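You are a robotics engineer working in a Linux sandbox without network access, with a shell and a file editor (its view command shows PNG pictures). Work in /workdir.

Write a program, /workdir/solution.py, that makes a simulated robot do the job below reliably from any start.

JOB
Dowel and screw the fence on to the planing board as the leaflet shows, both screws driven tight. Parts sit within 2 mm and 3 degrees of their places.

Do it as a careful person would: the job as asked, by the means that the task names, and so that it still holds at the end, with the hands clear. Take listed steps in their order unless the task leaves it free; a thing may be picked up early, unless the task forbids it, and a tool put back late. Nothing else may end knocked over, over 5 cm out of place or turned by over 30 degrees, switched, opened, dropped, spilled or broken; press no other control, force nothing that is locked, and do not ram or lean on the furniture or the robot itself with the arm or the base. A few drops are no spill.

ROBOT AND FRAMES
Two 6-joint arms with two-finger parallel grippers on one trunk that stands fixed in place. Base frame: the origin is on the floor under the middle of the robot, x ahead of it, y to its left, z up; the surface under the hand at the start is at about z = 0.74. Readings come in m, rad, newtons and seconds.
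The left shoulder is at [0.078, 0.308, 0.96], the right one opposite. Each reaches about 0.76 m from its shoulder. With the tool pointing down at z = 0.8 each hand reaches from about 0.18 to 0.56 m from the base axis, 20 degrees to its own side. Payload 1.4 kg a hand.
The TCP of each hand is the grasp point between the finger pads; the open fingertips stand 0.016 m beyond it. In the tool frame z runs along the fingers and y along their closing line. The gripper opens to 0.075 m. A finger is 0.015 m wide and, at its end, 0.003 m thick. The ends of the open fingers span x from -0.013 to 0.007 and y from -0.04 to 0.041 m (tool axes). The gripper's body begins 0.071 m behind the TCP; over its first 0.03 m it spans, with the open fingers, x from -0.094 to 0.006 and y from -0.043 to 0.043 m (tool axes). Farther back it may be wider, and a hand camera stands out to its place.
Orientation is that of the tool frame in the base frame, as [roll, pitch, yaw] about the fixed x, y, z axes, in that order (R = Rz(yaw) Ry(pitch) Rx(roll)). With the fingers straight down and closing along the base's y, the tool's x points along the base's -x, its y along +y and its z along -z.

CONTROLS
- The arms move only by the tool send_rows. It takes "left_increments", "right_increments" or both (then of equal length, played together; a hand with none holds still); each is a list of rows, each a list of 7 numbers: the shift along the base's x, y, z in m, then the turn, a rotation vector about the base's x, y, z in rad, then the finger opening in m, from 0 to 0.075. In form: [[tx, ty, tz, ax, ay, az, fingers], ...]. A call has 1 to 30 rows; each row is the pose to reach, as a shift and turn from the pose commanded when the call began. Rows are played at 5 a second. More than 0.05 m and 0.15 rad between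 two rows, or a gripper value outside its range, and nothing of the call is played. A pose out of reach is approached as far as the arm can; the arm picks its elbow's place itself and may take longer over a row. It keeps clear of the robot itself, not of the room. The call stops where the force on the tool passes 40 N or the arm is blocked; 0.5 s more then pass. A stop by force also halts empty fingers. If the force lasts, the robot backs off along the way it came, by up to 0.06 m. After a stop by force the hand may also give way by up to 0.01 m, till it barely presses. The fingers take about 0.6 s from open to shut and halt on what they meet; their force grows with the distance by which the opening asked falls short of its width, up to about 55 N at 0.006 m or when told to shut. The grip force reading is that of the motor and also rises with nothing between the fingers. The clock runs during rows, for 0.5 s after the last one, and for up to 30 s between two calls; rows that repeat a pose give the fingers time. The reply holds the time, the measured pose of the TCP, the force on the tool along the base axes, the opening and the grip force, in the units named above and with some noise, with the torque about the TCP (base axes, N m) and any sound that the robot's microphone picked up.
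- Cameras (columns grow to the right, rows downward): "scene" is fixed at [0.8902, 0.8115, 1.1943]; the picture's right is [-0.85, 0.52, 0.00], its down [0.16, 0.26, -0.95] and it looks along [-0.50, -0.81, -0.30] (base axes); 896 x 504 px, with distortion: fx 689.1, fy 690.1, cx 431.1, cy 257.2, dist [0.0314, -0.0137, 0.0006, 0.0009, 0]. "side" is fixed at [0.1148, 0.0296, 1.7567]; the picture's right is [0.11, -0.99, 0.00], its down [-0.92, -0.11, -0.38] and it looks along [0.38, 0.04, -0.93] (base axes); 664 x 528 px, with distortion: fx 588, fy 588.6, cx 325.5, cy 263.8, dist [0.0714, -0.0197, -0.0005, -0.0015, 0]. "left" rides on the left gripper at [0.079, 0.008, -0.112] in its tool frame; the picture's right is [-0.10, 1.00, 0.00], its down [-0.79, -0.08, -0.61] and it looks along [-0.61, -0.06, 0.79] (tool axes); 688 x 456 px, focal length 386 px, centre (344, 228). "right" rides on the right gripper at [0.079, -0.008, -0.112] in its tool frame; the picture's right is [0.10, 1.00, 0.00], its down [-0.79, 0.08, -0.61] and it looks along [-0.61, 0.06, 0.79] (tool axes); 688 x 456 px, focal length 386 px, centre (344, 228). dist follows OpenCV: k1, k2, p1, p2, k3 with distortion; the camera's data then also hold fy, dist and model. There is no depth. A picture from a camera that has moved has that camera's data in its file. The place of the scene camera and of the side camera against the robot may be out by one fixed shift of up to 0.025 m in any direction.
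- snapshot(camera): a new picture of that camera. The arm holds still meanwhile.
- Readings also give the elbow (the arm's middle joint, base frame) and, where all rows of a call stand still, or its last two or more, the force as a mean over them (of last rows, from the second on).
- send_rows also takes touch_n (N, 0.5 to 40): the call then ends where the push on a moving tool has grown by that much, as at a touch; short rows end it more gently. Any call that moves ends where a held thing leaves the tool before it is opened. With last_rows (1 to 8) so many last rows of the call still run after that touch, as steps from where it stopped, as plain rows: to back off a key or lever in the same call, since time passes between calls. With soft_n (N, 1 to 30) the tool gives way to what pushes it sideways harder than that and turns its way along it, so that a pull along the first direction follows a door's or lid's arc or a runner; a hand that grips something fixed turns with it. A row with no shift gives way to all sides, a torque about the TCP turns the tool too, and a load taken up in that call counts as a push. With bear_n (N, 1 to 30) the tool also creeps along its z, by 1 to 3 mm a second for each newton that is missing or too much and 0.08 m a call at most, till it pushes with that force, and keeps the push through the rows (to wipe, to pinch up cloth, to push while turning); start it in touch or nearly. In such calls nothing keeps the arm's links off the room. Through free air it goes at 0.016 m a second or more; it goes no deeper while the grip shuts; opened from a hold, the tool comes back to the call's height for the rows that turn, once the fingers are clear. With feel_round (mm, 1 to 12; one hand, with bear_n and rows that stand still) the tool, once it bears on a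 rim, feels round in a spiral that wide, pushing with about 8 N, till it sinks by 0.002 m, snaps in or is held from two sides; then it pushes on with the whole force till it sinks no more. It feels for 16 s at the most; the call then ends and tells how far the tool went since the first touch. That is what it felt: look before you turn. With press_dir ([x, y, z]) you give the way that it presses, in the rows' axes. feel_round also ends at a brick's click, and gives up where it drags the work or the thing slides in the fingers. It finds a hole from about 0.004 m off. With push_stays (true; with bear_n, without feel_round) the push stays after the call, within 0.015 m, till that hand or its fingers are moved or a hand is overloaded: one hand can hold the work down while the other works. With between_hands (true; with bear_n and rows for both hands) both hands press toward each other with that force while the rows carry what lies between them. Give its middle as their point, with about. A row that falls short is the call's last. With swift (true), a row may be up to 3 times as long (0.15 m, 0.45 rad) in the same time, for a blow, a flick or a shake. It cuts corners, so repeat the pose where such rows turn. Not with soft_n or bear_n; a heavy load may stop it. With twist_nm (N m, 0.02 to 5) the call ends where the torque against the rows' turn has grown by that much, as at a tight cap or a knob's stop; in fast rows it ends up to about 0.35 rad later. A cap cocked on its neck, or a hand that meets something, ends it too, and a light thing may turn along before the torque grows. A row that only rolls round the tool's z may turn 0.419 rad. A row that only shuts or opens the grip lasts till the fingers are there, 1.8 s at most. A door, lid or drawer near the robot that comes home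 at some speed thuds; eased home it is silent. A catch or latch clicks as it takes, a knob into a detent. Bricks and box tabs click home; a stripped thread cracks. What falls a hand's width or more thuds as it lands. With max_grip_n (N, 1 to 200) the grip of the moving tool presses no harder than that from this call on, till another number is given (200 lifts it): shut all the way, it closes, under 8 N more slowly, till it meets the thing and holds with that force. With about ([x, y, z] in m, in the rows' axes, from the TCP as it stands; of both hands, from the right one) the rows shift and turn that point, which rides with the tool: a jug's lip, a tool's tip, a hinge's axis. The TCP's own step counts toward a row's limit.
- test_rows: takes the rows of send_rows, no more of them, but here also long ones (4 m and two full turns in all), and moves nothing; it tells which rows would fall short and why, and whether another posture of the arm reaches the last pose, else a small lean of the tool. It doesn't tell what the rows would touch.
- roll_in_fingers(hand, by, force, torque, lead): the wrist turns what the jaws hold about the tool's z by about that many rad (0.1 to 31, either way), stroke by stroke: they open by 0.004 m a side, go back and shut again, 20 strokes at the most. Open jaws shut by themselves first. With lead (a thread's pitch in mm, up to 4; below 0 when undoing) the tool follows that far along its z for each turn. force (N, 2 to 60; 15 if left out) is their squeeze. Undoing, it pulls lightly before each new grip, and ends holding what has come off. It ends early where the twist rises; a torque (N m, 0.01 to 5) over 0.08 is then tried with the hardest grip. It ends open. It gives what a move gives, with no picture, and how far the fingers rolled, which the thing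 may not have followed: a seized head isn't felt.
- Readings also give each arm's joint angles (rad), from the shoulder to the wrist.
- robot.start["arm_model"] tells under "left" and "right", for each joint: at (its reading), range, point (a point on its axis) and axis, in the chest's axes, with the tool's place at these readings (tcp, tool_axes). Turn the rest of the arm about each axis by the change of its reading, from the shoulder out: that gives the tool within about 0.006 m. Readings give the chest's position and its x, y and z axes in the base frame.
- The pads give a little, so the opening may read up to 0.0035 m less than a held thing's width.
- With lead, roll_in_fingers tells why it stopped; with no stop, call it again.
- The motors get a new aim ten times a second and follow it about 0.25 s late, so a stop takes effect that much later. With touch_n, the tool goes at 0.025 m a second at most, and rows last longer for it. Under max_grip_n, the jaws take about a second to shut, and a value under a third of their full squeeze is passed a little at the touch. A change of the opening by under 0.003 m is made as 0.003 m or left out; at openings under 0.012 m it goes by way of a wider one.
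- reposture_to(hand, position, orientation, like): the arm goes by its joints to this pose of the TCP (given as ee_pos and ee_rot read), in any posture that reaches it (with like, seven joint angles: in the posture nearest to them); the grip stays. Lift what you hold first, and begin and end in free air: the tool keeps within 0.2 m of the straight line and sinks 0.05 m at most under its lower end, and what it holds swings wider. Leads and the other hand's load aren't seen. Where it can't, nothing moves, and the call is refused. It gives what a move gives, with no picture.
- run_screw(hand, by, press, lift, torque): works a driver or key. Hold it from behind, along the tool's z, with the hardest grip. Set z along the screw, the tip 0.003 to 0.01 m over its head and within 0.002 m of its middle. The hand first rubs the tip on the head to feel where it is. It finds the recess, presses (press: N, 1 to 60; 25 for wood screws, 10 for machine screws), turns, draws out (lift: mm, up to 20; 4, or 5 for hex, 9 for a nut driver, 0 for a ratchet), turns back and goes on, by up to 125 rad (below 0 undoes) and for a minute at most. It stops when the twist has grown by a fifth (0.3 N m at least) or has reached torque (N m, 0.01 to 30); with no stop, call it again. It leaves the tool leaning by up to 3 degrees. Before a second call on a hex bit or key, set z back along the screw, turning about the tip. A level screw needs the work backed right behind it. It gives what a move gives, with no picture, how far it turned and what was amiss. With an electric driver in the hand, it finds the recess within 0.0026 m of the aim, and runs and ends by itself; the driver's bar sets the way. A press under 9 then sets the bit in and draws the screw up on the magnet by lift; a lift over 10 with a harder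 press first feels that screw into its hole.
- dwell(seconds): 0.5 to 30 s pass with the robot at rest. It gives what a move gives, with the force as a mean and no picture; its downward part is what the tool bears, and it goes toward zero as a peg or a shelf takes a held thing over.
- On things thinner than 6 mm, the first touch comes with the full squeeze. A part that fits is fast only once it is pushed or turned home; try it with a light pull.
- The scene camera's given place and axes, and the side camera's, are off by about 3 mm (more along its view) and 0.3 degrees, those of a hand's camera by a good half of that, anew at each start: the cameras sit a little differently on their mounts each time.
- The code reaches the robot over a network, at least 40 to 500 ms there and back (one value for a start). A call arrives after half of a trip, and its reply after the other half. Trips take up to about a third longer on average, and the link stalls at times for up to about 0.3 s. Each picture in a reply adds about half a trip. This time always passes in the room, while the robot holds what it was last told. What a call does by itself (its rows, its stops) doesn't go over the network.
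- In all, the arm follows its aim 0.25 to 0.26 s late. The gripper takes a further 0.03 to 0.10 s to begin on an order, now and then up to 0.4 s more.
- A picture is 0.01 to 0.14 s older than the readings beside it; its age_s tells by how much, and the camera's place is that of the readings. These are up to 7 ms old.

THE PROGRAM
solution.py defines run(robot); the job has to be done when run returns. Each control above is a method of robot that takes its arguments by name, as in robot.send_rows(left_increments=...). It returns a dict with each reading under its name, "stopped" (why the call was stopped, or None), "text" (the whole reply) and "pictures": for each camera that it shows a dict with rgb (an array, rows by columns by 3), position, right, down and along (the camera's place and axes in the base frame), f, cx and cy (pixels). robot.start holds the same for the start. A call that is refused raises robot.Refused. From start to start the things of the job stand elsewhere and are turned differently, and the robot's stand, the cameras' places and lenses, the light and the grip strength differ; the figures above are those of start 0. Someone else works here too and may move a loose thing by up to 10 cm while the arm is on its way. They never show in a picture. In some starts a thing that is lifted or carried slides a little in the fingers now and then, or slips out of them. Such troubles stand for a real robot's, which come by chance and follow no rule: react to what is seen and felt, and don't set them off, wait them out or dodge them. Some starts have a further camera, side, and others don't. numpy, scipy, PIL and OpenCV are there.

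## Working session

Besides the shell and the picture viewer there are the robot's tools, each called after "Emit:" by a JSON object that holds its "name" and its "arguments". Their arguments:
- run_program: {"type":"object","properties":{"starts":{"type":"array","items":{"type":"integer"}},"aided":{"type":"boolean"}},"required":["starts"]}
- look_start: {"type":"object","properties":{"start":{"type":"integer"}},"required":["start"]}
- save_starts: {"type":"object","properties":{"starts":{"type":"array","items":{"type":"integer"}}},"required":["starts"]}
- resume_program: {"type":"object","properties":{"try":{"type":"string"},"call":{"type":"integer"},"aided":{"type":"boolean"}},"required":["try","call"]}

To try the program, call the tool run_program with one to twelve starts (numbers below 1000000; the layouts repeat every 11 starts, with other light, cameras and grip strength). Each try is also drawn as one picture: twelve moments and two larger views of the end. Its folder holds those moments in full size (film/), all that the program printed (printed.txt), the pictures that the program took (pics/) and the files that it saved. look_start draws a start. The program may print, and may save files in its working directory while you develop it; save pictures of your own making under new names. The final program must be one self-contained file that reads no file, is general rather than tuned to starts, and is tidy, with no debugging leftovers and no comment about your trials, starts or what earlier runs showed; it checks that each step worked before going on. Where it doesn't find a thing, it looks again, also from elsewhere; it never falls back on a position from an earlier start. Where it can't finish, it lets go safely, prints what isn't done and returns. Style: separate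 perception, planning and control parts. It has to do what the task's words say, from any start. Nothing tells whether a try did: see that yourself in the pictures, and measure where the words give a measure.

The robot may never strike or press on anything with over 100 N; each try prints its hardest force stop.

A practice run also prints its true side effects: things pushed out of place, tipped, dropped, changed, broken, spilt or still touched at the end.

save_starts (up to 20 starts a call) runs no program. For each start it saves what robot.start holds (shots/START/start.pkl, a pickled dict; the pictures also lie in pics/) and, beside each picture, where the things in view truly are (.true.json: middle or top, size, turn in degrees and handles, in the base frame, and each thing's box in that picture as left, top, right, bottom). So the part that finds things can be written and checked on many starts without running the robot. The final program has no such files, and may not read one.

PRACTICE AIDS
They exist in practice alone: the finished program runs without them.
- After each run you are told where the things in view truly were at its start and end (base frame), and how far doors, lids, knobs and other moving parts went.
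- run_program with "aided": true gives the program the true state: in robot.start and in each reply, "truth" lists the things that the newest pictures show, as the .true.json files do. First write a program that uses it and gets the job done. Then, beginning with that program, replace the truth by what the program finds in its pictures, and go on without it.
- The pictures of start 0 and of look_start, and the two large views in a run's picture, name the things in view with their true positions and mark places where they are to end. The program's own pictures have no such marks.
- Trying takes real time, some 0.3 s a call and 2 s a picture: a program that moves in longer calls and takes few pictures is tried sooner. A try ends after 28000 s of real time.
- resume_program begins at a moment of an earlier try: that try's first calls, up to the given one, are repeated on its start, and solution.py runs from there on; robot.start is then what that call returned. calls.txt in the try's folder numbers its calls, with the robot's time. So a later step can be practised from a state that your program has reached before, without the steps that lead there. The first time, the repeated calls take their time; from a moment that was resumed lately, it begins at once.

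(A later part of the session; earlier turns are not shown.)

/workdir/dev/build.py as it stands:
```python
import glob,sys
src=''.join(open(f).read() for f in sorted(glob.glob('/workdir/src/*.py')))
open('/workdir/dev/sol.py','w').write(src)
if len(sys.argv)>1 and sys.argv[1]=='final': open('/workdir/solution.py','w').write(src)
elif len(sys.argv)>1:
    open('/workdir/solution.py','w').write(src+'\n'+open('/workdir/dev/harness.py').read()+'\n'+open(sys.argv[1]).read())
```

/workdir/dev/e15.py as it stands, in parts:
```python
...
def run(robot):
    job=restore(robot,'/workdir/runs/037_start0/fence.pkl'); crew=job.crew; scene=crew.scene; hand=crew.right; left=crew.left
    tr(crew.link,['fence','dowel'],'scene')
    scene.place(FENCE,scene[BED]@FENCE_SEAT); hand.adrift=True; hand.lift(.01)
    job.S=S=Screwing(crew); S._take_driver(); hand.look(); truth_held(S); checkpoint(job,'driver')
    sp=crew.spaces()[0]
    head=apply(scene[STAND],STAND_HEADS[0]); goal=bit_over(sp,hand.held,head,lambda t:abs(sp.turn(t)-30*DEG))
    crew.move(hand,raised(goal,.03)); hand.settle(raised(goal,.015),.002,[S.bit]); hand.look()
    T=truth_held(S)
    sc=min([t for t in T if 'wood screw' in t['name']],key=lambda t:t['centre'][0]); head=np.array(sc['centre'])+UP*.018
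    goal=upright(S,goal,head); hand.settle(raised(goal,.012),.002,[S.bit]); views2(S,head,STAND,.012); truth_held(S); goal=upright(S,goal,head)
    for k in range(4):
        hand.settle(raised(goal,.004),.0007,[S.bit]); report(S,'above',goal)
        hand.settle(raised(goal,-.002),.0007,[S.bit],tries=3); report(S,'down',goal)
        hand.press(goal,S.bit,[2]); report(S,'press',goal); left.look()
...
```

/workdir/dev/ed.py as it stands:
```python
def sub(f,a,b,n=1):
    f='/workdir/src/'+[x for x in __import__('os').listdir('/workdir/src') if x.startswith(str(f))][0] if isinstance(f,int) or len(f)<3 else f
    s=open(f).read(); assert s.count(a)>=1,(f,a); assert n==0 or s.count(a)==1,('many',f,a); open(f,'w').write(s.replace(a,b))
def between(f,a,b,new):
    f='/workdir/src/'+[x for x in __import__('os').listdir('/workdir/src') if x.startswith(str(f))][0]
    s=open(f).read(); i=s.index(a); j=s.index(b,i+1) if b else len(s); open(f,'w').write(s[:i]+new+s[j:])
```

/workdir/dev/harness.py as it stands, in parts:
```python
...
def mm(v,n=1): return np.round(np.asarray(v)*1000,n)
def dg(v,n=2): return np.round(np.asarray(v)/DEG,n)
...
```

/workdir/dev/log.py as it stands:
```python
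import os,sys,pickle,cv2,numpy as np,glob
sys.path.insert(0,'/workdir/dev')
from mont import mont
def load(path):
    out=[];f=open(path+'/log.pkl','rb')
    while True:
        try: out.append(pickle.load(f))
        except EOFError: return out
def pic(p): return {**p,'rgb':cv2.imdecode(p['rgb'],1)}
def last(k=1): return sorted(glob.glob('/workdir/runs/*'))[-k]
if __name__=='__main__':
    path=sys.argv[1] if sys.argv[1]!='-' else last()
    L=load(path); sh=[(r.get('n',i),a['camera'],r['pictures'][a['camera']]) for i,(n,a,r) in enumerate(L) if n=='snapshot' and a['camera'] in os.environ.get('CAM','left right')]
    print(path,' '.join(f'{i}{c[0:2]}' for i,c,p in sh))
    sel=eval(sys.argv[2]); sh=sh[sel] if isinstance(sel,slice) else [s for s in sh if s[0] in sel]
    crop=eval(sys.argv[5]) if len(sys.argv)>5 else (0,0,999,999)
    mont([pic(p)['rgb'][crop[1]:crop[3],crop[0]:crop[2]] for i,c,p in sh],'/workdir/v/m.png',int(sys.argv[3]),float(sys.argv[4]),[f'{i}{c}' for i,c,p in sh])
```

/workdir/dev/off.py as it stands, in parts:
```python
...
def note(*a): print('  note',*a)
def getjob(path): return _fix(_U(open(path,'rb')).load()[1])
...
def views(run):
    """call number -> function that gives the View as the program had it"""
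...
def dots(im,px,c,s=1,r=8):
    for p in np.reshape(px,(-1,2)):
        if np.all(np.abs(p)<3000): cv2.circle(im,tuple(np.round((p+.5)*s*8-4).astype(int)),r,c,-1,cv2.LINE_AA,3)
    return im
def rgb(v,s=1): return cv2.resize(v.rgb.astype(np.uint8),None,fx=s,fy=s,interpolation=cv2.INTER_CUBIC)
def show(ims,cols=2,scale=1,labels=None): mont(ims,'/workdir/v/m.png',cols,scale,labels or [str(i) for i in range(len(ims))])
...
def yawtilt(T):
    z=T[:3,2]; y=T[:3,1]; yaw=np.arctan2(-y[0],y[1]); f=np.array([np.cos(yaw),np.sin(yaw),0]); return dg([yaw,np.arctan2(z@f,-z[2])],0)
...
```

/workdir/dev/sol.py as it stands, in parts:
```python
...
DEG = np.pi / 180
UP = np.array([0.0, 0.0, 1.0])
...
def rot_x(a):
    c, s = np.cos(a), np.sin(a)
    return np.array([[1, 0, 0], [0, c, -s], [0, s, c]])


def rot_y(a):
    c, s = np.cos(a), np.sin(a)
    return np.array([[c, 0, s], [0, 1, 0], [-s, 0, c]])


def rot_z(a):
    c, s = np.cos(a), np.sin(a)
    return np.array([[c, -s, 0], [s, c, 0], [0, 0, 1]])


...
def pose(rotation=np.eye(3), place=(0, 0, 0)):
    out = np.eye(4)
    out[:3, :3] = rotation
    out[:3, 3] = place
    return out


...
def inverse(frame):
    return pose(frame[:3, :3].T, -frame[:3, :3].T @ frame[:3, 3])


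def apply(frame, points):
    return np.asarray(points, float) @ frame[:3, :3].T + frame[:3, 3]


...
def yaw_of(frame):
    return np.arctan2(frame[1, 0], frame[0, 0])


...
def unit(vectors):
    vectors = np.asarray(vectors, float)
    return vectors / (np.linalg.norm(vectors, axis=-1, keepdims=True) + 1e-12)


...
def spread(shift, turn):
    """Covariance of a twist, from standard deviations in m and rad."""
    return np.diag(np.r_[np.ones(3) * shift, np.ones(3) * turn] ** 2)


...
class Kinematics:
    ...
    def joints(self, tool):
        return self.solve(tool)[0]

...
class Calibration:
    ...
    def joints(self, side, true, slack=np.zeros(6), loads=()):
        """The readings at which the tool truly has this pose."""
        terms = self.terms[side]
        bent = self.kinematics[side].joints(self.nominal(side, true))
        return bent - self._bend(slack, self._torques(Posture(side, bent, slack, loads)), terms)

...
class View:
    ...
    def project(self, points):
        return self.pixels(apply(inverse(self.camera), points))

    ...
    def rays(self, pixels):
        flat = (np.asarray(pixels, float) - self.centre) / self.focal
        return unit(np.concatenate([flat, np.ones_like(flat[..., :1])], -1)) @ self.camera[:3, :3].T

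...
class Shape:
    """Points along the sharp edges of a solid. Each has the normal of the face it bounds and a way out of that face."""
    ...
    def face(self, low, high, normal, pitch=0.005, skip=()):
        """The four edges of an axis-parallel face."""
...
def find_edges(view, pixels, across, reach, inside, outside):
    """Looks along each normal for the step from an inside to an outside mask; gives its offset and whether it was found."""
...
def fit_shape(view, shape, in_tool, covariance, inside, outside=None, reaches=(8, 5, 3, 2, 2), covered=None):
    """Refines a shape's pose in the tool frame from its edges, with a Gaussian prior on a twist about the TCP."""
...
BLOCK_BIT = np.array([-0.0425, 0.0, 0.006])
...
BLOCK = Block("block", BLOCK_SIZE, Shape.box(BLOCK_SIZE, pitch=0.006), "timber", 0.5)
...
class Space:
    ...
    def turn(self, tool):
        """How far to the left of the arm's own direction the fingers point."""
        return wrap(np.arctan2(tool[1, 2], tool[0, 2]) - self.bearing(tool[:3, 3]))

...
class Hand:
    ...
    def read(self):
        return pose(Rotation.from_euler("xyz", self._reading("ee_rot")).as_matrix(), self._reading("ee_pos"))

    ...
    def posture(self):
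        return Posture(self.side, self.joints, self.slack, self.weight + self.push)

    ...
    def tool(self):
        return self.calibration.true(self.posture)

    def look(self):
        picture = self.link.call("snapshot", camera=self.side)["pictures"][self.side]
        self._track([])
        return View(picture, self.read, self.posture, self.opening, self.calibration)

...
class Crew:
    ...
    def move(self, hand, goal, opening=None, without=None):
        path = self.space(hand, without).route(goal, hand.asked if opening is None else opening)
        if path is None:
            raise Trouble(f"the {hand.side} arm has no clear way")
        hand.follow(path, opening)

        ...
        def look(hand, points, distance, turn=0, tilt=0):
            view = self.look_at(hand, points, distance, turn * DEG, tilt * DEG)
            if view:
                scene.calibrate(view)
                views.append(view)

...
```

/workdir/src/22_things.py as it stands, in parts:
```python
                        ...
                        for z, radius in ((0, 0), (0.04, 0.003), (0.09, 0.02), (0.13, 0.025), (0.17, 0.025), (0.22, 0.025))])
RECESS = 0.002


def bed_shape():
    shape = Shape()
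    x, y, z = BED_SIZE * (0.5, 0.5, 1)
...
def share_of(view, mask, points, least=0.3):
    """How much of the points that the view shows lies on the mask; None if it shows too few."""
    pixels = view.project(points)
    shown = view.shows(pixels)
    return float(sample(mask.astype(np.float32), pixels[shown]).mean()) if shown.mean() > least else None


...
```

Emit:
{"name": "resume_program", "arguments": {"try": "037_start0", "call": 379, "aided": true}}

```text
start 0: the program ran to its end; ended at 663 s after 21 calls; force stops 0; side effects: planing tools power is still touched; picture: runs/039_start0/film.png
truly, at the start (base frame, m): rebated birch bed middle [0.449, -0.182, 0.752], turned 95.0 degrees; walnut fence middle [0.638, 0.02, 0.751], turned -179.0 degrees; wooden dowel middle [0.609, -0.084, 0.744], turned 139.0 degrees; wooden dowel middle [0.605, 0.083, 0.744], turned 42.0 degrees; wood screw middle [0.443, 0.083, 0.763], turned 11.0 degrees; wood screw middle [0.473, 0.088, 0.763], turned 11.0 degrees; walnut peg middle [0.405, 0.321, 0.765], turned 90.0 degrees; walnut peg middle [0.405, 0.289, 0.765], turned 90.0 degrees; walnut peg middle [0.405, 0.257, 0.765], turned 90.0 degrees; peg block middle [0.405, 0.273, 0.751], turned -90.0 degrees; electric cross screwdriver middle [0.567, -0.371, 0.899], turned 0.0 degrees; walnut peg middle [0.405, 0.225, 0.765], turned 90.0 degrees; way bar (green end pushed in: it drives in; red: o middle [0.567, -0.376, 0.848], slid to 0.005 (shut -0.005, open 0.005); electric cross screwdriver shaft middle [0.567, -0.37, 0.795], turned to 0.0 degrees (shut 0.0, open 360.0); cross screwdriver middle [0.651, -0.37, 0.841], turned 0.0 degrees; tool block middle [0.61, -0.37, 0.775], turned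 0.0 degrees
truly, at the end (base frame, m): rebated birch bed middle [0.448, -0.181, 0.752], turned 96.0 degrees; walnut fence middle [0.481, -0.264, 0.775], turned -174.0 degrees; wood screw middle [0.443, 0.083, 0.763], turned 11.0 degrees; wood screw middle [0.473, 0.088, 0.763], turned 11.0 degrees; electric cross screwdriver middle [0.441, 0.083, 0.943], turned 75.0 degrees; way bar (green end pushed in: it drives in; red: o middle [0.446, 0.082, 0.893], slid to 0.005 (shut -0.005, open 0.005); electric cross screwdriver shaft middle [0.442, 0.084, 0.839], turned to -0.0 degrees (shut 0.0, open 360.0); screw stand middle [0.429, 0.079, 0.756], turned 11.0 degrees; walnut peg middle [0.405, 0.225, 0.765], turned 90.0 degrees; walnut peg middle [0.405, 0.257, 0.765], turned 90.0 degrees; slotted stile middle [0.525, 0.16, 0.756], turned 1.0 degrees; peg block middle [0.405, 0.273, 0.751], turned -90.0 degrees; walnut peg middle [0.405, 0.289, 0.765], turned 90.0 degrees; walnut peg middle [0.405, 0.321, 0.765], turned 90.0 degrees; tenoned rail middle [0.585, 0.228, 0.756], turned -89.0 degrees; tenoned rail middle [0.585, 0.297, 0.756], turned -91.0 degrees
truly, parts that move: way bar (green end pushed in: it drives in; red: o slides from -5 (shut) to 5 (open) mm: 5 at the start, 5 to 5 on the way, 5 at the end; electric cross screwdriver shaft turns from 0 (shut) to 360 (open) degrees: 0 at the start, -0.2 to 0.1 on the way, -0 at the end
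FAILED Trouble('the left arm has no clear way')
```

```bash
cd /workdir; cat $(ls -d runs/* | tail -1)/notes.txt | sed 's/  */ /g' | cut -c1-260
```

```text
380 T fence [0.481, -0.264, 0.775] y-174.0 t0
387 driver 41.8
394 held change [ 7.6 -5.7 -2.4] [-0.36 -2.38 -0.01]
394 CHECKPOINT driver
398 held change [ 1.1 -1.4 -5.5] [ 0.65 -0.18 -0. ]
400 view [-222.6 148.4 190.6]
400 Traceback (most recent call last):
 File "solution.py", line 2165, in run
 try: f(robot)
 ~^^^^^^^
 File "solution.py", line 2216, in run
 goal=upright(S,goal,head); hand.settle(raised(goal,.012),.002,[S.bit]); views2(S,head,STAND,.012); truth_held(S); goal=upright(S,goal,head)
 ~~~~~~^^^^^^^^^^^^^^^^^^^
 File "solution.py", line 2199, in views2
 crew.move(left,tool,0); v=left.look(); note('view',mm(v.camera[:3,3]-target))
 ~~~~~~~~~^^^^^^^^^^^^^
 File "solution.py", line 1685, in move
 raise Trouble(f"the {hand.side} arm has no clear way")
<run_path>.Trouble: the left arm has no clear way
```

```bash
cd /workdir; cat > /tmp/a.py <<'E'
exec(open('/workdir/dev/off.py').read())
V=views(last()); ks=[k for k in V if V[k]().side=='right'][-3:]; print(ks)
vs=[V[k]() for k in ks]
ims=[rgb(v)[:300,220:470] for v in vs]
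g=[np.clip(i.astype(float)*2.2,0,255).astype(np.uint8) for i in ims]
d=[np.dstack([g[k][...,1],g[k+1][...,1],g[k+1][...,1]]) for k in range(2)]
show(g+d,5,1.15)
for v in vs: print(mm(v.tool[:3,3]),yawtilt(v.tool),dg(v.posture.joints))
E
python3 /tmp/a.py
```

```text
[388, 393, 397]
[ 567.2 -364.4  903.4] [ 1. 62.] [-10.41  22.77 116.82 -21.03   8.92  -2.31]
[ 567.5 -364.3  995.4] [ 1. 62.] [-10.31  13.87 105.38  -1.37   9.07  -2.27]
[436.5  85.8 956.2] [75. 59.] [ 37.46  26.75  93.58   5.3   31.55 -17.64]
```

View /workdir/v/m.png

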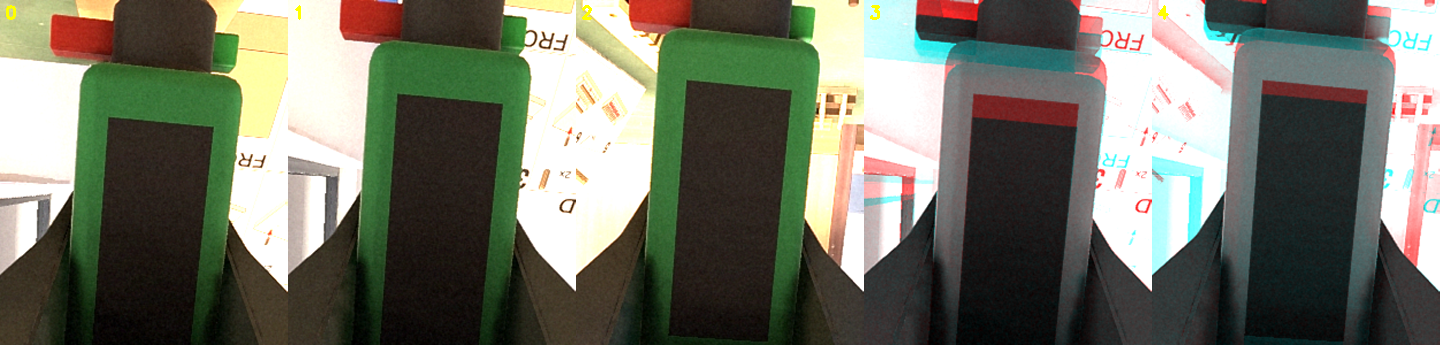

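```bash
cd /workdir; python3 - <<'E'
exec(open('/workdir/dev/ed.py').read())
sub('/workdir/dev/e15.py',"""        crew.move(left,tool,0); v=left.look(); note('view',mm(v.camera[:3,3]-target))""","""        try: crew.move(left,tool,0); v=left.look(); note('view',mm(v.camera[:3,3]-target))
        except Trouble: note('no way',mm(tool[:3,3]),dg(left.arm.joints(tool)))""")
sub('/workdir/dev/e15.py',"abs(sp.turn(t)-30*DEG)","abs(sp.turn(t))")
E
python3 dev/build.py dev/e15.py
```

```text
(no output)
```

Emit:
{"name": "resume_program", "arguments": {"try": "037_start0", "call": 379, "aided": true}}

```text
start 0: the program ran to its end; ended at 788 s after 122 calls; force stops 0; side effects: planing tools power is still touched; picture: runs/040_start0/film.png
truly, at the start (base frame, m): rebated birch bed middle [0.449, -0.182, 0.752], turned 95.0 degrees; walnut fence middle [0.638, 0.02, 0.751], turned -179.0 degrees; wooden dowel middle [0.609, -0.084, 0.744], turned 139.0 degrees; wooden dowel middle [0.605, 0.083, 0.744], turned 42.0 degrees; wood screw middle [0.443, 0.083, 0.763], turned 11.0 degrees; wood screw middle [0.473, 0.088, 0.763], turned 11.0 degrees; walnut peg middle [0.405, 0.321, 0.765], turned 90.0 degrees; walnut peg middle [0.405, 0.289, 0.765], turned 90.0 degrees; walnut peg middle [0.405, 0.257, 0.765], turned 90.0 degrees; peg block middle [0.405, 0.273, 0.751], turned -90.0 degrees; electric cross screwdriver middle [0.567, -0.371, 0.899], turned 0.0 degrees; walnut peg middle [0.405, 0.225, 0.765], turned 90.0 degrees; way bar (green end pushed in: it drives in; red: o middle [0.567, -0.376, 0.848], slid to 0.005 (shut -0.005, open 0.005); electric cross screwdriver shaft middle [0.567, -0.37, 0.795], turned to 0.0 degrees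 (shut 0.0, open 360.0); cross screwdriver middle [0.651, -0.37, 0.841], turned 0.0 degrees; tool block middle [0.61, -0.37, 0.775], turned 0.0 degrees
truly, at the end (base frame, m): rebated birch bed middle [0.448, -0.181, 0.752], turned 96.0 degrees; walnut fence middle [0.481, -0.264, 0.775], turned -174.0 degrees; wood screw middle [0.444, 0.082, 0.763], turned 17.0 degrees; wood screw middle [0.473, 0.088, 0.763], turned 11.0 degrees; electric cross screwdriver middle [0.46, -0.268, 0.974], turned 75.0 degrees; way bar (green end pushed in: it drives in; red: o middle [0.463, -0.271, 0.923], slid to 0.005 (shut -0.005, open 0.005); electric cross screwdriver shaft middle [0.457, -0.271, 0.87], turned to 0.6 degrees (shut 0.0, open 360.0); tool block middle [0.61, -0.37, 0.775], turned 0.0 degrees; cross screwdriver middle [0.651, -0.37, 0.841], turned 0.0 degrees; screw stand middle [0.429, 0.079, 0.756], turned 11.0 degrees; planing board leaflet middle [0.857, -0.189, 0.873], turned -93.0 degrees; slotted stile middle [0.525, 0.16, 0.756], turned 1.0 degrees; tenoned rail middle [0.585, 0.228, 0.756], turned -89.0 degrees; walnut peg middle [0.405, 0.225, 0.765], turned 90.0 degrees; walnut peg middle [0.405, 0.257, 0.765], turned 90.0 degrees
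truly, parts that move: way bar (green end pushed in: it drives in; red: o slides from -5 (shut) to 5 (open) mm: 5 at the start, 5 to 5 on the way, 5 at the end; electric cross screwdriver shaft turns from 0 (shut) to 360 (open) degrees: 0 at the start, -0.2 to 0.6 on the way, 0.6 at the end
```

```bash
cd /workdir; cat $(ls -d runs/* | tail -1)/notes.txt | sed 's/  */ /g' | cut -c1-260
```

```text
380 T fence [0.481, -0.264, 0.775] y-174.0 t0
388 driver 41.8
396 held change [ 0.9 -4.8 2.3] [ 0.29 -0.04 0. ]
396 CHECKPOINT driver
400 held change [ 5.9 5.1 -7.3] [ 1.67 -2.41 -0.01]
403 view [ 9.6 232.9 162.5]
406 view [-304.9 19.1 238. ]
407 held change [-0.2 1.5 0.7] [ 0.26 -0. -0. ]
409 above [ 0.3 -0. 4.9] [ 0. -0. -0.1] F [0.0, 0.3, -2.4] [-0.01, 0.01, 0.03] | shaft [0.444, 0.081, 0.786] [0.0, 0.01] 0.2 | screw [0.443, 0.083, 0.763] 11.0 2
413 down [ 1. 2.1 -0.2] [ 0.3 -0.2 0.1] F [-0.5, -0.9, -2.8] [0.04, -0.01, 0.01] | shaft [0.445, 0.084, 0.78] [0.0, 0.0] 0.2 | screw [0.444, 0.083, 0.763] 6.0 1
415 press [1.9 2.7 1.1] [ 0.4 -0.3 0.1] F [2.8, 2.9, -0.7] [-0.04, 0.03, -0.03] | shaft [0.445, 0.083, 0.78] [0.0, 0.0] 0.2 | screw [0.444, 0.083, 0.763] 16.0 2
422 up [-1.4 -2.2 18. ] [-0.3 0.3 -0.1] F [-2.5, -3.2, -4.5] [0.03, -0.07, 0.01] | shaft [0.449, 0.085, 0.792] [-0.03, -0.02] 0.2 | screw [0.444, 0.083, 0.763] 17.0 4
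425 above [-0.5 -0. 3.1] [-0.3 0.2 -0. ] F [0.5, -0.6, -2.6] [-0.04, 0.02, 0.0] | shaft [0.45, 0.087, 0.778] [-0.03, -0.02] 0.2 | screw [0.444, 0.083, 0.763] 17.0 4
428 down [ 0.3 -0.1 -1.4] [ 0.1 -0. 0. ] F [-0.6, 0.1, -3.4] [-0.01, 0.01, -0.04] | shaft [0.451, 0.086, 0.773] [-0.04, -0.03] 0.4 | screw [0.444, 0.083, 0.763] 17.0 4
430 press [ 0.5 -0.3 -1.5] [ 0. -0. -0.1] F [-0.2, 0.2, -0.5] [-0.06, 0.0, 0.0] | shaft [0.451, 0.085, 0.772] [-0.04, -0.03] 0.6 | screw [0.444, 0.083, 0.763] 17.0 4
435 up [ 0.5 0.4 19.4] [-0. -0.1 -0. ] F [0.6, -0.6, -4.2] [0.06, 0.0, -0.05] | shaft [0.45, 0.088, 0.793] [-0.04, -0.03] -0.2 | screw [0.444, 0.083, 0.763] 17.0 4
438 above [-0.3 0. 5.5] [ 0. -0.1 0. ] F [-0.7, 0.1, -2.1] [-0.01, -0.01, -0.01] | shaft [0.449, 0.088, 0.78] [-0.03, -0.03] -0.2 | screw [0.444, 0.083, 0.763] 17.0 4
442 down [ 1.1 -0.1 -1.3] [ 0.1 -0.3 -0.2] F [-0.7, 0.0, -2.9] [0.01, 0.0, -0.02] | shaft [0.451, 0.087, 0.773] [-0.04, -0.03] -0.1 | screw [0.444, 0.083, 0.763] 17.0 4
444 press [ 0.4 -0.7 -1.4] [-0. -0.1 -0.2] F [-0.6, -0.1, 0.2] [-0.13, 0.12, 0.02] | shaft [0.45, 0.086, 0.772] [-0.04, -0.02] 0.1 | screw [0.444, 0.083, 0.763] 17.0 4
449 up [ 0.3 -0. 19.5] [ 0. -0. -0.] F [-0.4, 0.3, -3.5] [0.06, -0.04, -0.05] | shaft [0.45, 0.087, 0.793] [-0.03, -0.03] 0.3 | screw [0.444, 0.082, 0.763] 17.0 4
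453 above [ 0.3 -0.2 5.1] [ 0. -0.1 -0. ] F [-0.7, -0.6, -2.9] [-0.04, -0.04, 0.02] | shaft [0.449, 0.088, 0.78] [-0.03, -0.03] 0.3 | screw [0.444, 0.082, 0.763] 17.0 4
455 down [-0.6 0.1 -1.5] [0.1 0.1 0.1] F [1.3, 1.1, -2.8] [-0.04, 0.02, -0.03] | shaft [0.448, 0.088, 0.773] [-0.03, -0.03] 0.3 | screw [0.444, 0.082, 0.763] 17.0 4
457 press [-0. 0.8 -1.6] [0.1 0. 0.2] F [-2.1, -1.8, -2.1] [0.01, -0.01, -0.08] | shaft [0.449, 0.088, 0.772] [-0.03, -0.03] 0.2 | screw [0.444, 0.082, 0.763] 17.0 4
463 up [ 0.5 0.2 20.1] [ 0.2 -0.2 -0. ] F [2.1, 0.8, -3.9] [-0.03, 0.02, 0.02] | shaft [0.45, 0.087, 0.794] [-0.03, -0.03] 0.6 | screw [0.444, 0.082, 0.763] 17.0 4
467 out [-0.3 0. 48.4] [-0.1 0.1 -0. ] F [0.3, -0.6, -3.4] [0.05, -0.03, -0.01] | shaft [0.45, 0.087, 0.823] [-0.03, -0.02] 0.6 | screw [0.444, 0.082, 0.763] 17.0 4
467 CHECKPOINT screw
467 turn 69.37 [-11.75 21.41 87.68 65.59 58.83 -83.7 ]
472 held change [-0.2 0.8 -7.2] [ 1.84 -0.72 -0. ]
472 [ 0.4611 -0.2661 0.786 ] [ 0.461 -0.2616 0.786 ]
475 view [-255.6 125.5 163.9]
477 view [ 20.5 231.1 51.5]
478 held change [-0.4 1.1 -0.5] [ 0.45 0.23 -0. ]
484 above [ 0.1 -0.8 3.8] [-0.1 0. -0.1] F [-1.1, 0.2, -4.0] [0.01, -0.02, -0.04] | shaft [0.461, -0.268, 0.825] [0.0, 0.01] 0.6 | screw [0.444, 0.082, 0.763] 17.0 4
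486 -0.004 [ 0.1 -0.5 -4.6] [-0.1 0.1 -0. ] F [1.0, -1.1, -2.2] [0.01, 0.04, -0.03] | shaft [0.462, -0.268, 0.816] [0.0, 0.01] 0.6 | screw [0.444, 0.082, 0.763] 17.0 4
489 -0.012 [ -1.7 0.4 -12.3] [0.1 0.3 0. ] F [-2.0, 0.9, -3.6] [0.05, -0.02, 0.01] | shaft [0.46, -0.267, 0.809] [0.0, 0.0] 0.6 | screw [0.444, 0.082, 0.763] 17.0 4
491 -0.02 [ 0.4 -0.5 -20.8] [ 0. -0.1 -0.1] F [3.9, -1.9, -2.6] [-0.03, 0.0, 0.01] | shaft [0.461, -0.267, 0.8] [0.0, 0.0] 0.6 | screw [0.444, 0.082, 0.763] 17.0 4
493 -0.026 [ 0.6 -0.4 -25.6] [ 0. -0. -0.1] F [0.6, 0.1, -3.0] [0.01, 0.03, 0.01] | shaft [0.462, -0.267, 0.795] [0.0, 0.0] 0.6 | screw [0.444, 0.082, 0.763] 17.0 4
494 CHECKPOINT inhole
496 2 [-3.5 -5. -5.1] [-1. 0.8 -0.1] F [3.9, -1.5, -2.5] [0.1, 0.01, 0.03] | shaft [0.458, -0.272, 0.789] [0.01, 0.02] 0.6 | screw [0.444, 0.082, 0.763] 17.0 4
501 T fence [0.481, -0.264, 0.775] y-174.0 t0 | screw [0.444, 0.082, 0.763] y17.0 t4 | screw [0.473, 0.088, 0.763] y11.0 t0 | shaft [0.456, -0.272, 0.821] y0.6 t[0.02, 0.02, 1.0]
501 CHECKPOINT driven
```

```bash
cd /workdir; for r in runs/0{0,1,2}*; do if grep -qi "shaft" $r/solution.py; then echo $r $(wc -l < $r/printed.txt) $(ls $r/notes.txt 2>/dev/null); fi; done | head -40
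```

```text
runs/010_start0 17
runs/011_start0 15
runs/012_start0 15
runs/013_start0 23
```

```bash
cd /workdir; for r in 011 012 013; do echo == $r; cut -c1-230 runs/${r}_start0/printed.txt; done; tail -32 runs/013_start0/solution.py | cut -c1-220
```

```text
== 011
  T wood screw [0.443, 0.083, 0.763] y11.0 t2 | wood screw [0.473, 0.088, 0.763] y11.0 t2 | driver shaft [0.568, -0.37, 0.746] y0.0 t[0.0, -0.01, 1.0]
0.001 [442.3  81.9 780.8]
-0.001 [441.6  82.3 779.6]
-0.003 [441.4  82.9 776.8]
2 [428.7  55.8 743.6] [-3.96  2.   -0.05] [0.2 0.8 0.7] []
  T wood screw [0.443, 0.083, 0.763] y11.0 t2 | wood screw [0.473, 0.088, 0.763] y11.0 t2 | driver shaft [0.568, -0.37, 0.746] y0.0 t[0.0, -0.01, 1.0]
4 [411.1  22.5 706. ] [-8.45  4.55 -0.06] [0.  0.3 0.5] []
  T wood screw [0.443, 0.083, 0.763] y11.0 t2 | wood screw [0.473, 0.088, 0.763] y11.0 t2 | driver shaft [0.568, -0.37, 0.746] y0.0 t[0.0, -0.01, 1.0]
0.01 [443.8  79.8 782.9] [-2.   1.  -1.9] []
  T wood screw [0.443, 0.083, 0.763] y11.0 t2 | wood screw [0.473, 0.088, 0.763] y11.0 t2 | driver shaft [0.568, -0.37, 0.746] y0.0 t[0.0, -0.01, 1.0]
0.025 [444.5  79.8 799.5] [ 1.7 -0.1  0.5] []
  T wood screw [0.443, 0.083, 0.763] y11.0 t2 | wood screw [0.473, 0.088, 0.763] y11.0 t2 | driver shaft [0.568, -0.37, 0.746] y0.0 t[0.0, -0.01, 1.0]
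0.045 [444.2  79.9 820.2] [-0.9  0.3 -0.7] []
  T wood screw [0.443, 0.083, 0.763] y11.0 t2 | wood screw [0.473, 0.088, 0.763] y11.0 t2 | driver shaft [0.568, -0.37, 0.746] y0.0 t[0.0, -0.01, 1.0]
CHECKPOINT 33
== 012
  T wood screw [0.442, 0.083, 0.763] y-2.0 t4 | wood screw [0.471, 0.089, 0.763] y13.0 t4 | driver shaft [0.443, 0.081, 0.781] y-0.3 t[-0.01, 0.01, 1.0]
0.001 [442.6  82.4 783.3]
-0.001 [443.2  83.4 783.2]
-0.003 [443.7  83.5 783.1]
2 [444.2  84.6 783.4] [ 0.31 -0.57  0.15] [-0.4 -0.4  0.5] []
  T wood screw [0.443, 0.083, 0.763] y-7.0 t1 | wood screw [0.472, 0.089, 0.763] y13.0 t4 | driver shaft [0.443, 0.083, 0.78] y-0.3 t[-0.02, 0.01, 1.0]
4 [445.1  86.1 784.1] [ 0.5  -0.8   0.15] [-0.4 -0.7  2.8] []
  T wood screw [0.443, 0.083, 0.763] y-13.0 t1 | wood screw [0.472, 0.089, 0.763] y13.0 t4 | driver shaft [0.444, 0.083, 0.78] y-0.2 t[-0.02, 0.01, 1.0]
0.01 [440.9  80.8 782.8] [ 0.   0.3 -5.6] []
  T wood screw [0.441, 0.081, 0.765] y-49.0 t3 | wood screw [0.47, 0.087, 0.763] y11.0 t3 | driver shaft [0.44, 0.081, 0.78] y-0.2 t[-0.01, 0.01, 1.0]
0.025 [440.5  79.9 797.9] [-1.1 -0.9 -5.5] []
  T wood screw [0.44, 0.081, 0.78] y-47.0 t2 | wood screw [0.47, 0.087, 0.763] y11.0 t2 | driver shaft [0.439, 0.08, 0.796] y-0.2 t[-0.01, 0.02, 1.0]
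0.045 [440.2  81.9 817.9] [ 0.4 -0.4 -3.9] []
  T wood screw [0.44, 0.081, 0.8] y-47.0 t1 | wood screw [0.47, 0.087, 0.763] y11.0 t2 | driver shaft [0.44, 0.082, 0.816] y-0.2 t[-0.01, 0.02, 1.0]
CHECKPOINT 89
== 013
[ 0.4617 -0.2662  0.764 ]
  T wood screw [0.465, -0.263, 0.784] y-82.0 t2 | wood screw [0.47, 0.087, 0.763] y11.0 t2 | driver shaft [0.465, -0.263, 0.8] y-0.2 t[-0.03, 0.0, 1.0]
  T wood screw [0.461, -0.265, 0.786] y-82.0 t1 | wood screw [0.47, 0.087, 0.763] y11.0 t2 | driver shaft [0.46, -0.265, 0.802] y-0.2 t[-0.02, 0.0, 1.0]
CHECKPOINT 113
0.001 [ 462.2 -265.6  767.6]
-0.002 [ 463.  -264.9  763.8]
3 [ 456.9 -266.2  761.3] [0.01 0.88 0.38] [ 0.9  0.9 -0.6] [0.03, 0.05, 0.0] 160.7 []
  T ed birch bed [0.449, -0.182, 0.752] y95.0 t180 | wood screw [0.458, -0.266, 0.779] y-87.0 t12 | wood screw [0.47, 0.087, 0.763] y11.0 t2 | driver shaft [0.454, -0.266, 0.795] y-0.2 t[0.0, 0.0, 1.0]
6 [ 459.2 -266.4  764.2] [-0.01  0.38  0.28] [-1.1 -0.5  4.1] [0.02, 0.3, -0.02] 163.6 []
  T ed birch bed [0.449, -0.182, 0.752] y95.0 t180 | wood screw [0.458, -0.266, 0.779] y-84.0 t13 | wood screw [0.47, 0.087, 0.763] y11.0 t2 | driver shaft [0.454, -0.265, 0.796] y-410.6 t[-0.01, 0.0, 1.0]
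9 [ 455.8 -262.8  764.4] [0.37 0.99 0.7 ] [-1.2  0.9  8.3] [0.13, 0.45, -0.02] 166.4 []
  T ed birch bed [0.449, -0.182, 0.752] y95.0 t180 | wood screw [0.46, -0.265, 0.779] y-88.0 t7 | wood screw [0.47, 0.087, 0.763] y11.0 t2 | driver shaft [0.395, -0.265, 0.756] y-948.9 t[0.18, 0.01, 0.98]
12 [ 400.  -266.3  726.2] [-0.21  9.88  0.63] [-1.3  0.3  3.2] [0.05, 0.13, 0.03] 169.2 []
  T ed birch bed [0.449, -0.182, 0.752] y95.0 t180 | wood screw [0.46, -0.265, 0.779] y-88.0 t7 | wood screw [0.47, 0.087, 0.763] y11.0 t2 | driver shaft [0.394, -0.265, 0.756] y-1151.8 t[0.18, 0.01, 0.98]
16 [ 441.2 -243.7  719.6] [3.12 3.19 1.3 ] [-1.   1.9 14.5] [0.41, 0.69, -0.11] 173.0 []
  T ed birch bed [0.449, -0.182, 0.752] y95.0 t180 | wood screw [0.46, -0.265, 0.779] y-88.0 t7 | wood screw [0.47, 0.087, 0.763] y11.0 t2 | driver shaft [0.396, -0.24, 0.756] y-3424.4 t[0.27, -0.05, 0.96]
20 [ 454.2 -212.6  727.4] [7.89 1.29 2.47] [-1.4  0.5  2.2] [-0.02, 0.3, 0.09] 176.5 ['stops so far: 1', 'stopped in row 4 (right hand): the arm was blocked; the commanded pose is now the measured one']
  T ed birch bed [0.449, -0.182, 0.752] y95.0 t180 | wood screw [0.46, -0.265, 0.779] y-88.0 t7 | wood screw [0.47, 0.087, 0.763] y11.0 t2 | driver shaft [0.398, -0.225, 0.756] y-5166.4 t[0.27, -0.1, 0.96]
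20 [ 456.6 -210.4  724.5] [8.19 1.68 2.51] [-0.5  0.5  2.4] [0.07, 0.33, 0.03] 180.9 ['stops so far: 2', 'stopped in row 9 (right hand): the arm was blocked; the commanded pose is now the measured one']
  T ed birch bed [0.449, -0.182, 0.752] y95.0 t180 | wood screw [0.46, -0.265, 0.779] y-88.0 t7 | wood screw [0.47, 0.087, 0.763] y11.0 t2 | driver shaft [0.395, -0.223, 0.756] y-6481.7 t[0.31, -0.1, 0.95]
25 [ 265.7 -295.1  636.3] [-3.31 28.7  -3.13] [ 1.1  0.  -3.2] [-0.04, -0.13, -0.06] 186.1 ['stops so far: 3, the hardest at 40 N', 'stopped in row 11 (right hand): the force on the tool passed its limit at 40 N (the readings are 
  T ed birch bed [0.449, -0.182, 0.752] y95.0 t180 | wood screw [0.459, -0.265, 0.779] y-88.0 t8 | wood screw [0.47, 0.087, 0.763] y11.0 t2 | driver shaft [0.218, -0.294, 0.717] y-7752.5 t[0.81, 0.05, 0.59]
  T ed birch bed [0.449, -0.182, 0.752] y95.0 t180 | wood screw [0.459, -0.265, 0.779] y-88.0 t8 | wood screw [0.47, 0.087, 0.763] y11.0 t2 | driver shaft [0.393, -0.271, 0.809] y-7752.5 t[0.4, 0.05, 0.91]
    return T
def st(h,tag=''):
    print(tag,'tcp',mm(h.tool[:3,3]),'F',h.force,'M',np.array(h._reading('moment')),'w',mm(h.opening),h._reading('grasp_force'),extra(h.link.readings))
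def viewpose(h,c,yaw,tilt,side,d,axis=(-.42,0,.907)):
    R=aim(yaw*DEG,tilt*DEG,side*DEG); p=c-d*R@axis-R@[.079,0,-.112]
    while h.room(pose(R,p))<.01: p[:2]+=unit((h.arm.base-p)[:2])*.01
    return pose(R,p)

def pin(cal,B):
    ls=least_squares; m=np.r_[B[:2,3],yaw_of(B)]
    def f(fun,x,**k): return ls(lambda x:np.r_[fun(x),(x[33:36]-m)/[.0003,.0003,.003]],x,**k)
    globals()['least_squares']=f
def lead(h): return h.arm.joints(h.command)-h.arm.joints(h.read)

def run(robot):
    rec,link,cal,H,X=setup(robot,'/workdir/runs/012_start0/state89.pkl'); h=H['right']; l=H['left']; tip=X['tip']; W=(np.array([0,0,-3.2]),np.zeros(3)); h.loads=[W]
    R0=rot_z(-35*DEG)@h.tool[:3,:3]
    def at(p): return pose(R0,np.array(p)-R0@tip)
    P=apply(cal.mark(0),PILOT_HOLES[0]); print(P)
    jmove(h,raised(h.tool,.02)); jmove(h,at(P+[0,0,.06])); jmove(l,viewpose(l,P+[0,0,.02],-60,45,0,.22,(-.6,0,.8)))
    g=at(P+[0,0,.042]); h.line(g); h.settle(g,.0005,tip)
    T=tr(link,['shaft','wood screw'],'scene'); l.look()
    s=min([t for t in T if 'wood screw' in t['name']],key=lambda t:t['centre'][1]); sh=[t for t in T if 'shaft' in t['name']][0]
    tip=apply(inverse(h.tool),np.array(s['centre'])-.018*np.array(sh['axis'])); X['tip2']=tip
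    g=at(P+[0,0,.004]); h.line(g); h.settle(g,.0005,tip); l.look(); tr(link,['shaft','wood screw'],'scene')
    checkpoint(rec,link,cal,H,X)
    for z in (.001,-.002):
        g=at(P+[0,0,z]); h.line(g,step=.003); print(z,mm(apply(h.tool,tip))); l.look()
    for F in (3,6,9,12,16,20,20,25):
        h.loads=[W,(UP*F,tip)]; g=at([*P[:2],apply(h.tool,tip)[2]-.001]); h.line(g,step=.02); print(F,mm(apply(h.tool,tip)),dg(difference(h.tool,g)[3:]),h.force,h._reading('moment'),link.readings['clock'],extra(h.reply))
    h.loads=[W]; h.line(g)
    h.line(raised(g,.03)); l.look(); tr(link,['shaft','wood screw','bed'],'scene')
```

```bash
cd /workdir; cat > /tmp/a.py <<'E'
exec(open('/workdir/dev/off.py').read())
V=views('runs/040_start0'); print([(k,V[k]().side[0]) for k in V])
ks=[k for k in V]
br=lambda im:(255*(im/255.)**.6).astype(np.uint8)
a=V[386]() if 386 in V else V[ks[1]]()
b=V[402]() if 402 in V else V[403]()
c=V[477]()
def crop(v,p,w,h,s):
    x,y=np.round(p).astype(int); x=max(w,min(688-w,x)); y=max(h,min(456-h,y)); return br(cv2.resize(v.rgb.astype(np.uint8)[y-h:y+h,x-w:x+w],None,fx=s,fy=s,interpolation=cv2.INTER_CUBIC))
show([crop(a,(335,160),100,165,2.2),crop(b,b.project(np.array([.443,.087,.85])),100,165,2.2),crop(c,c.project(np.array([.461,-.262,.86])),100,165,2.2)],3,1)
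E
python3 /tmp/a.py
```

```text
[(383, 'r'), (385, 'r'), (389, 'r'), (395, 'r'), (399, 'r'), (403, 'l'), (406, 'l'), (416, 'l'), (423, 'l'), (431, 'l'), (436, 'l'), (445, 'l'), (450, 'l'), (458, 'l'), (464, 'l'), (466, 'l'), (471, 'r'), (475, 'l'), (477, 'l'), (494, 'l'), (497, 'l'), (500, 'l')]
```

View /workdir/v/m.png

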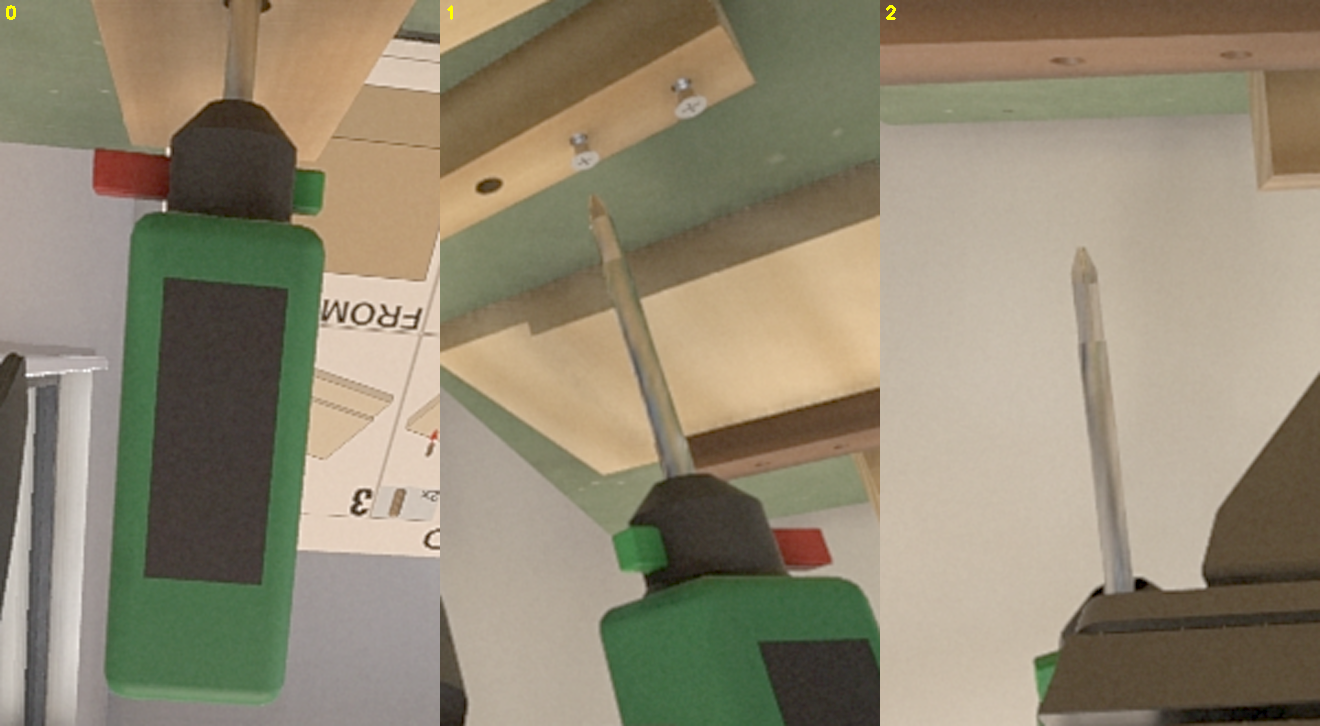

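```bash
cd /workdir; cat > /tmp/a.py <<'E'
exec(open('/workdir/dev/off.py').read())
def panel_pts(v,D,hw=.0126,z0=.123,z1=.191,x=-.0212,reach=30):
    out=[]
    dark=(v.red>-.1)&(v.light<-.2)
    for a,b,o in (((x,-hw,z0+.008),(x,-hw,z1-.004),(0,-1,0)),((x,hw,z0+.008),(x,hw,z1-.004),(0,1,0)),((x,-hw*.6,z0),(x,hw*.6,z0),(0,0,-1)),((x,-hw*.6,z1),(x,hw*.6,z1),(0,0,1))):
        P=np.linspace(a,b,25); px=v.project(apply(D,P)); ac=unit(v.project(apply(D,P+np.array(o)*1e-4))-px)
        off,f=find_edges(v,px,ac,reach,dark.astype(np.float32),v.green.astype(np.float32)); out.append((px+off[:,None]*ac)[f])
    return out
for run,ks in (('040',(385,389)),('038',(385,388)),('039',(385,388))):
    V=views(f'runs/{run}_start0'); job=getjob(f'runs/{run}_start0/driver.pkl'); D=job.crew.scene[BLOCK]@pose(place=BLOCK_BIT); print(mm(D[:3,3]),dg(yaw_of(D)))
    if abs(yaw_of(D))>1: D=D@pose(rot_z(np.pi))
    vs=[V[k]() for k in ks if k in V]; E=[panel_pts(v,D) for v in vs]; print([[len(e) for e in x] for x in E])
    def res(p):
        hw,z0,z1,x,y,ry,rx,dy=p; out=[]
        for j,(v,e) in enumerate(zip(vs,E)):
            F=D@pose(rot_y(ry)@rot_x(rx),(x,y+dy*j,.16))@pose(place=(0,0,-.16))
            for k,pts in enumerate(e):
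                if not len(pts): continue
                r=v.rays(pts)@F[:3,:3]; c=apply(inverse(F),v.camera[:3,3]); P=c+r*(-c[0]/r[:,:1])
                out.append(((P[:,1]+hw),(P[:,1]-hw),P[:,2]-z0,P[:,2]-z1)[k]*1000)
        return np.concatenate(out)
    f=least_squares(res,[.0126,.123,.191,-.021,0,0,0,0],loss='cauchy',f_scale=.2,x_scale=.01); print(mm(f.x[:5],2),dg(f.x[5:7]),mm(f.x[7]),np.median(np.abs(f.fun)))
E
python3 /tmp/a.py
```

```text
[ 567.5 -365.7  746. ] 0.67
[[25, 25, 25, 25], [22, 15, 25, 0]]
[ 12.7  126.73 189.81 -26.34  -0.32] [2.08 0.4 ] 1.7 0.06527326844788395
[ 567.6 -365.8  746. ] 0.64
[[25, 25, 25, 25], [20, 17, 25, 0]]
[ 12.78 126.48 189.65 -25.55  -0.61] [-0.01  0.46] 1.6 0.06248691122281817
[ 567.4 -365.7  746. ] 0.67
[[25, 25, 25, 25], [21, 19, 25, 0]]
[ 13.14 125.79 190.3  -21.17  -0.39] [-0.83  0.52] 1.5 0.04940082884721808
```

```bash
cd /workdir; python3 - <<'E'
exec(open('/workdir/dev/ed.py').read())
sub(22,'''RECESS = 0.002
''','''RECESS = 0.002
PANEL = Shape()
PANEL.face((-0.0213, -0.013, 0.126), (-0.0213, 0.013, 0.190), (-1, 0, 0), 0.0012)
PANEL.sharp = False
''')
open('/workdir/src/22_things.py','a').write('''

def held_driver(view, expected):
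    """The driver's pose in the tool frame, from the black panel on its green body; None if that doesn't show."""
    dark = (view.red > -0.15) & (view.light < -0.1)
    slide = spread((0.008, 0.0015, 0.008), (0.7 * DEG, 4 * DEG, 0.7 * DEG))
    fits = (fit_shape(view, PANEL, expected @ pose(place=-UP * sunk), slide, dark, view.green, (24, 12, 5, 3, 2))
            for sunk in (0, 0.01, -0.01, 0.02))
    foot = np.linspace((-0.0213, -0.01, 0.126), (-0.0213, 0.01, 0.126), 9)
    for fit in fits:
        sides = [share_of(view, mask, apply(fit.world, foot + UP * step)) or 0 for mask, step in ((dark, 0.0015), (view.green, -0.0015))]
        if fit.matched > 45 and min(sides) > 0.7:
            return fit
    return None
''')
E
cat > /tmp/a.py <<'E'
exec(open('/workdir/dev/off.py').read())
ims=[]
for run,ks in (('040',(385,389,395,399,471)),('039',(388,393,397))):
    V=views(f'runs/{run}_start0'); L={r['n']:r for n,a,r in load(f'runs/{run}_start0')}
    job=getjob(f'runs/{run}_start0/driver.pkl'); D=job.crew.scene[BLOCK]@pose(place=BLOCK_BIT); held=None
    for k in ks:
        v=V[k]()
        if k in (385,389,388): held=inverse(v.tool)@D
        f=held_driver(v,held)
        if f is None: print(k,None); continue
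        held=f.in_tool; W=f.world
        T=L.get(k+1,{}).get('truth'); sh=T and [t for t in T if 'shaft' in t['name']]
        print(k,f.matched,f.expected,round(f.scatter,2),mm(W[:3,3]),np.round(W[:2,2],3),dg(yaw_of(W)),'tcp in drv',mm(apply(inverse(held),[0,0,0])),(mm(sh[0]['pivot']-W[:3,3]),sh[0]['axis']) if sh else '')
        im=rgb(v); dots(im,f.edges[f.good],(255,255,0),r=6); ims.append(im[:330,200:480])
show(ims,4,1)
E
python3 /tmp/a.py
```

```text
385 146 148 0.11 [ 565.7 -364.3  746.4] [ 0.001 -0.011] 0.64 tcp in drv [-67.4   3.8 156.4] (array([ 2.3, -5.7, -0.4]), [0.0, -0.01, 1.0])
389 83 123 0.14 [ 566.8 -363.9  746. ] [-0.005 -0.001] 0.65 tcp in drv [  1.5  -0.2 159.2] (array([ 1.2, -6.1, 20. ]), [0.0, 0.0, 1.0])
395 99 129 0.1 [ 567.6 -365.1  836. ] [-0.011  0.002] 0.75 tcp in drv [  2.3   0.4 159.2] (array([ 2.4, -4.9,  1. ]), [-0.01, 0.0, 1.0])
399 100 117 0.11 [438.9  91.6 788.5] [-0.028 -0.022] 45.18 tcp in drv [  2.7  -0.3 165. ] (array([ 7.1, -0.6, -0.5]), [-0.04, -0.03, 1.0])
471 121 121 0.11 [ 457.1 -257.5  827.7] [-0.007 -0.034] 75.18 tcp in drv [  3.5  -1.  172.5] (array([ 3.9, -3.5,  0.3]), [-0.01, -0.03, 1.0])
388 89 129 0.13 [ 566.9 -363.7  746.2] [-0.005 -0.006] 0.6 tcp in drv [  1.2   0.2 157.2] (array([ 1.1, -6.3, 19.8]), [0.0, -0.01, 1.0])
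393 96 121 0.12 [ 572.  -363.   833.5] [-0.036 -0.005] 0.7 tcp in drv [  1.4  -0.5 161.9] (array([ 3. , -6. ,  1.5]), [-0.04, 0.0, 1.0])
397 114 116 0.13 [434.3  85.3 791. ] [ 0.006 -0.009] 74.87 tcp in drv [  2.2  -0.7 165.1] (array([ 7.7, -1.3, -1. ]), [0.0, -0.01, 1.0])
```

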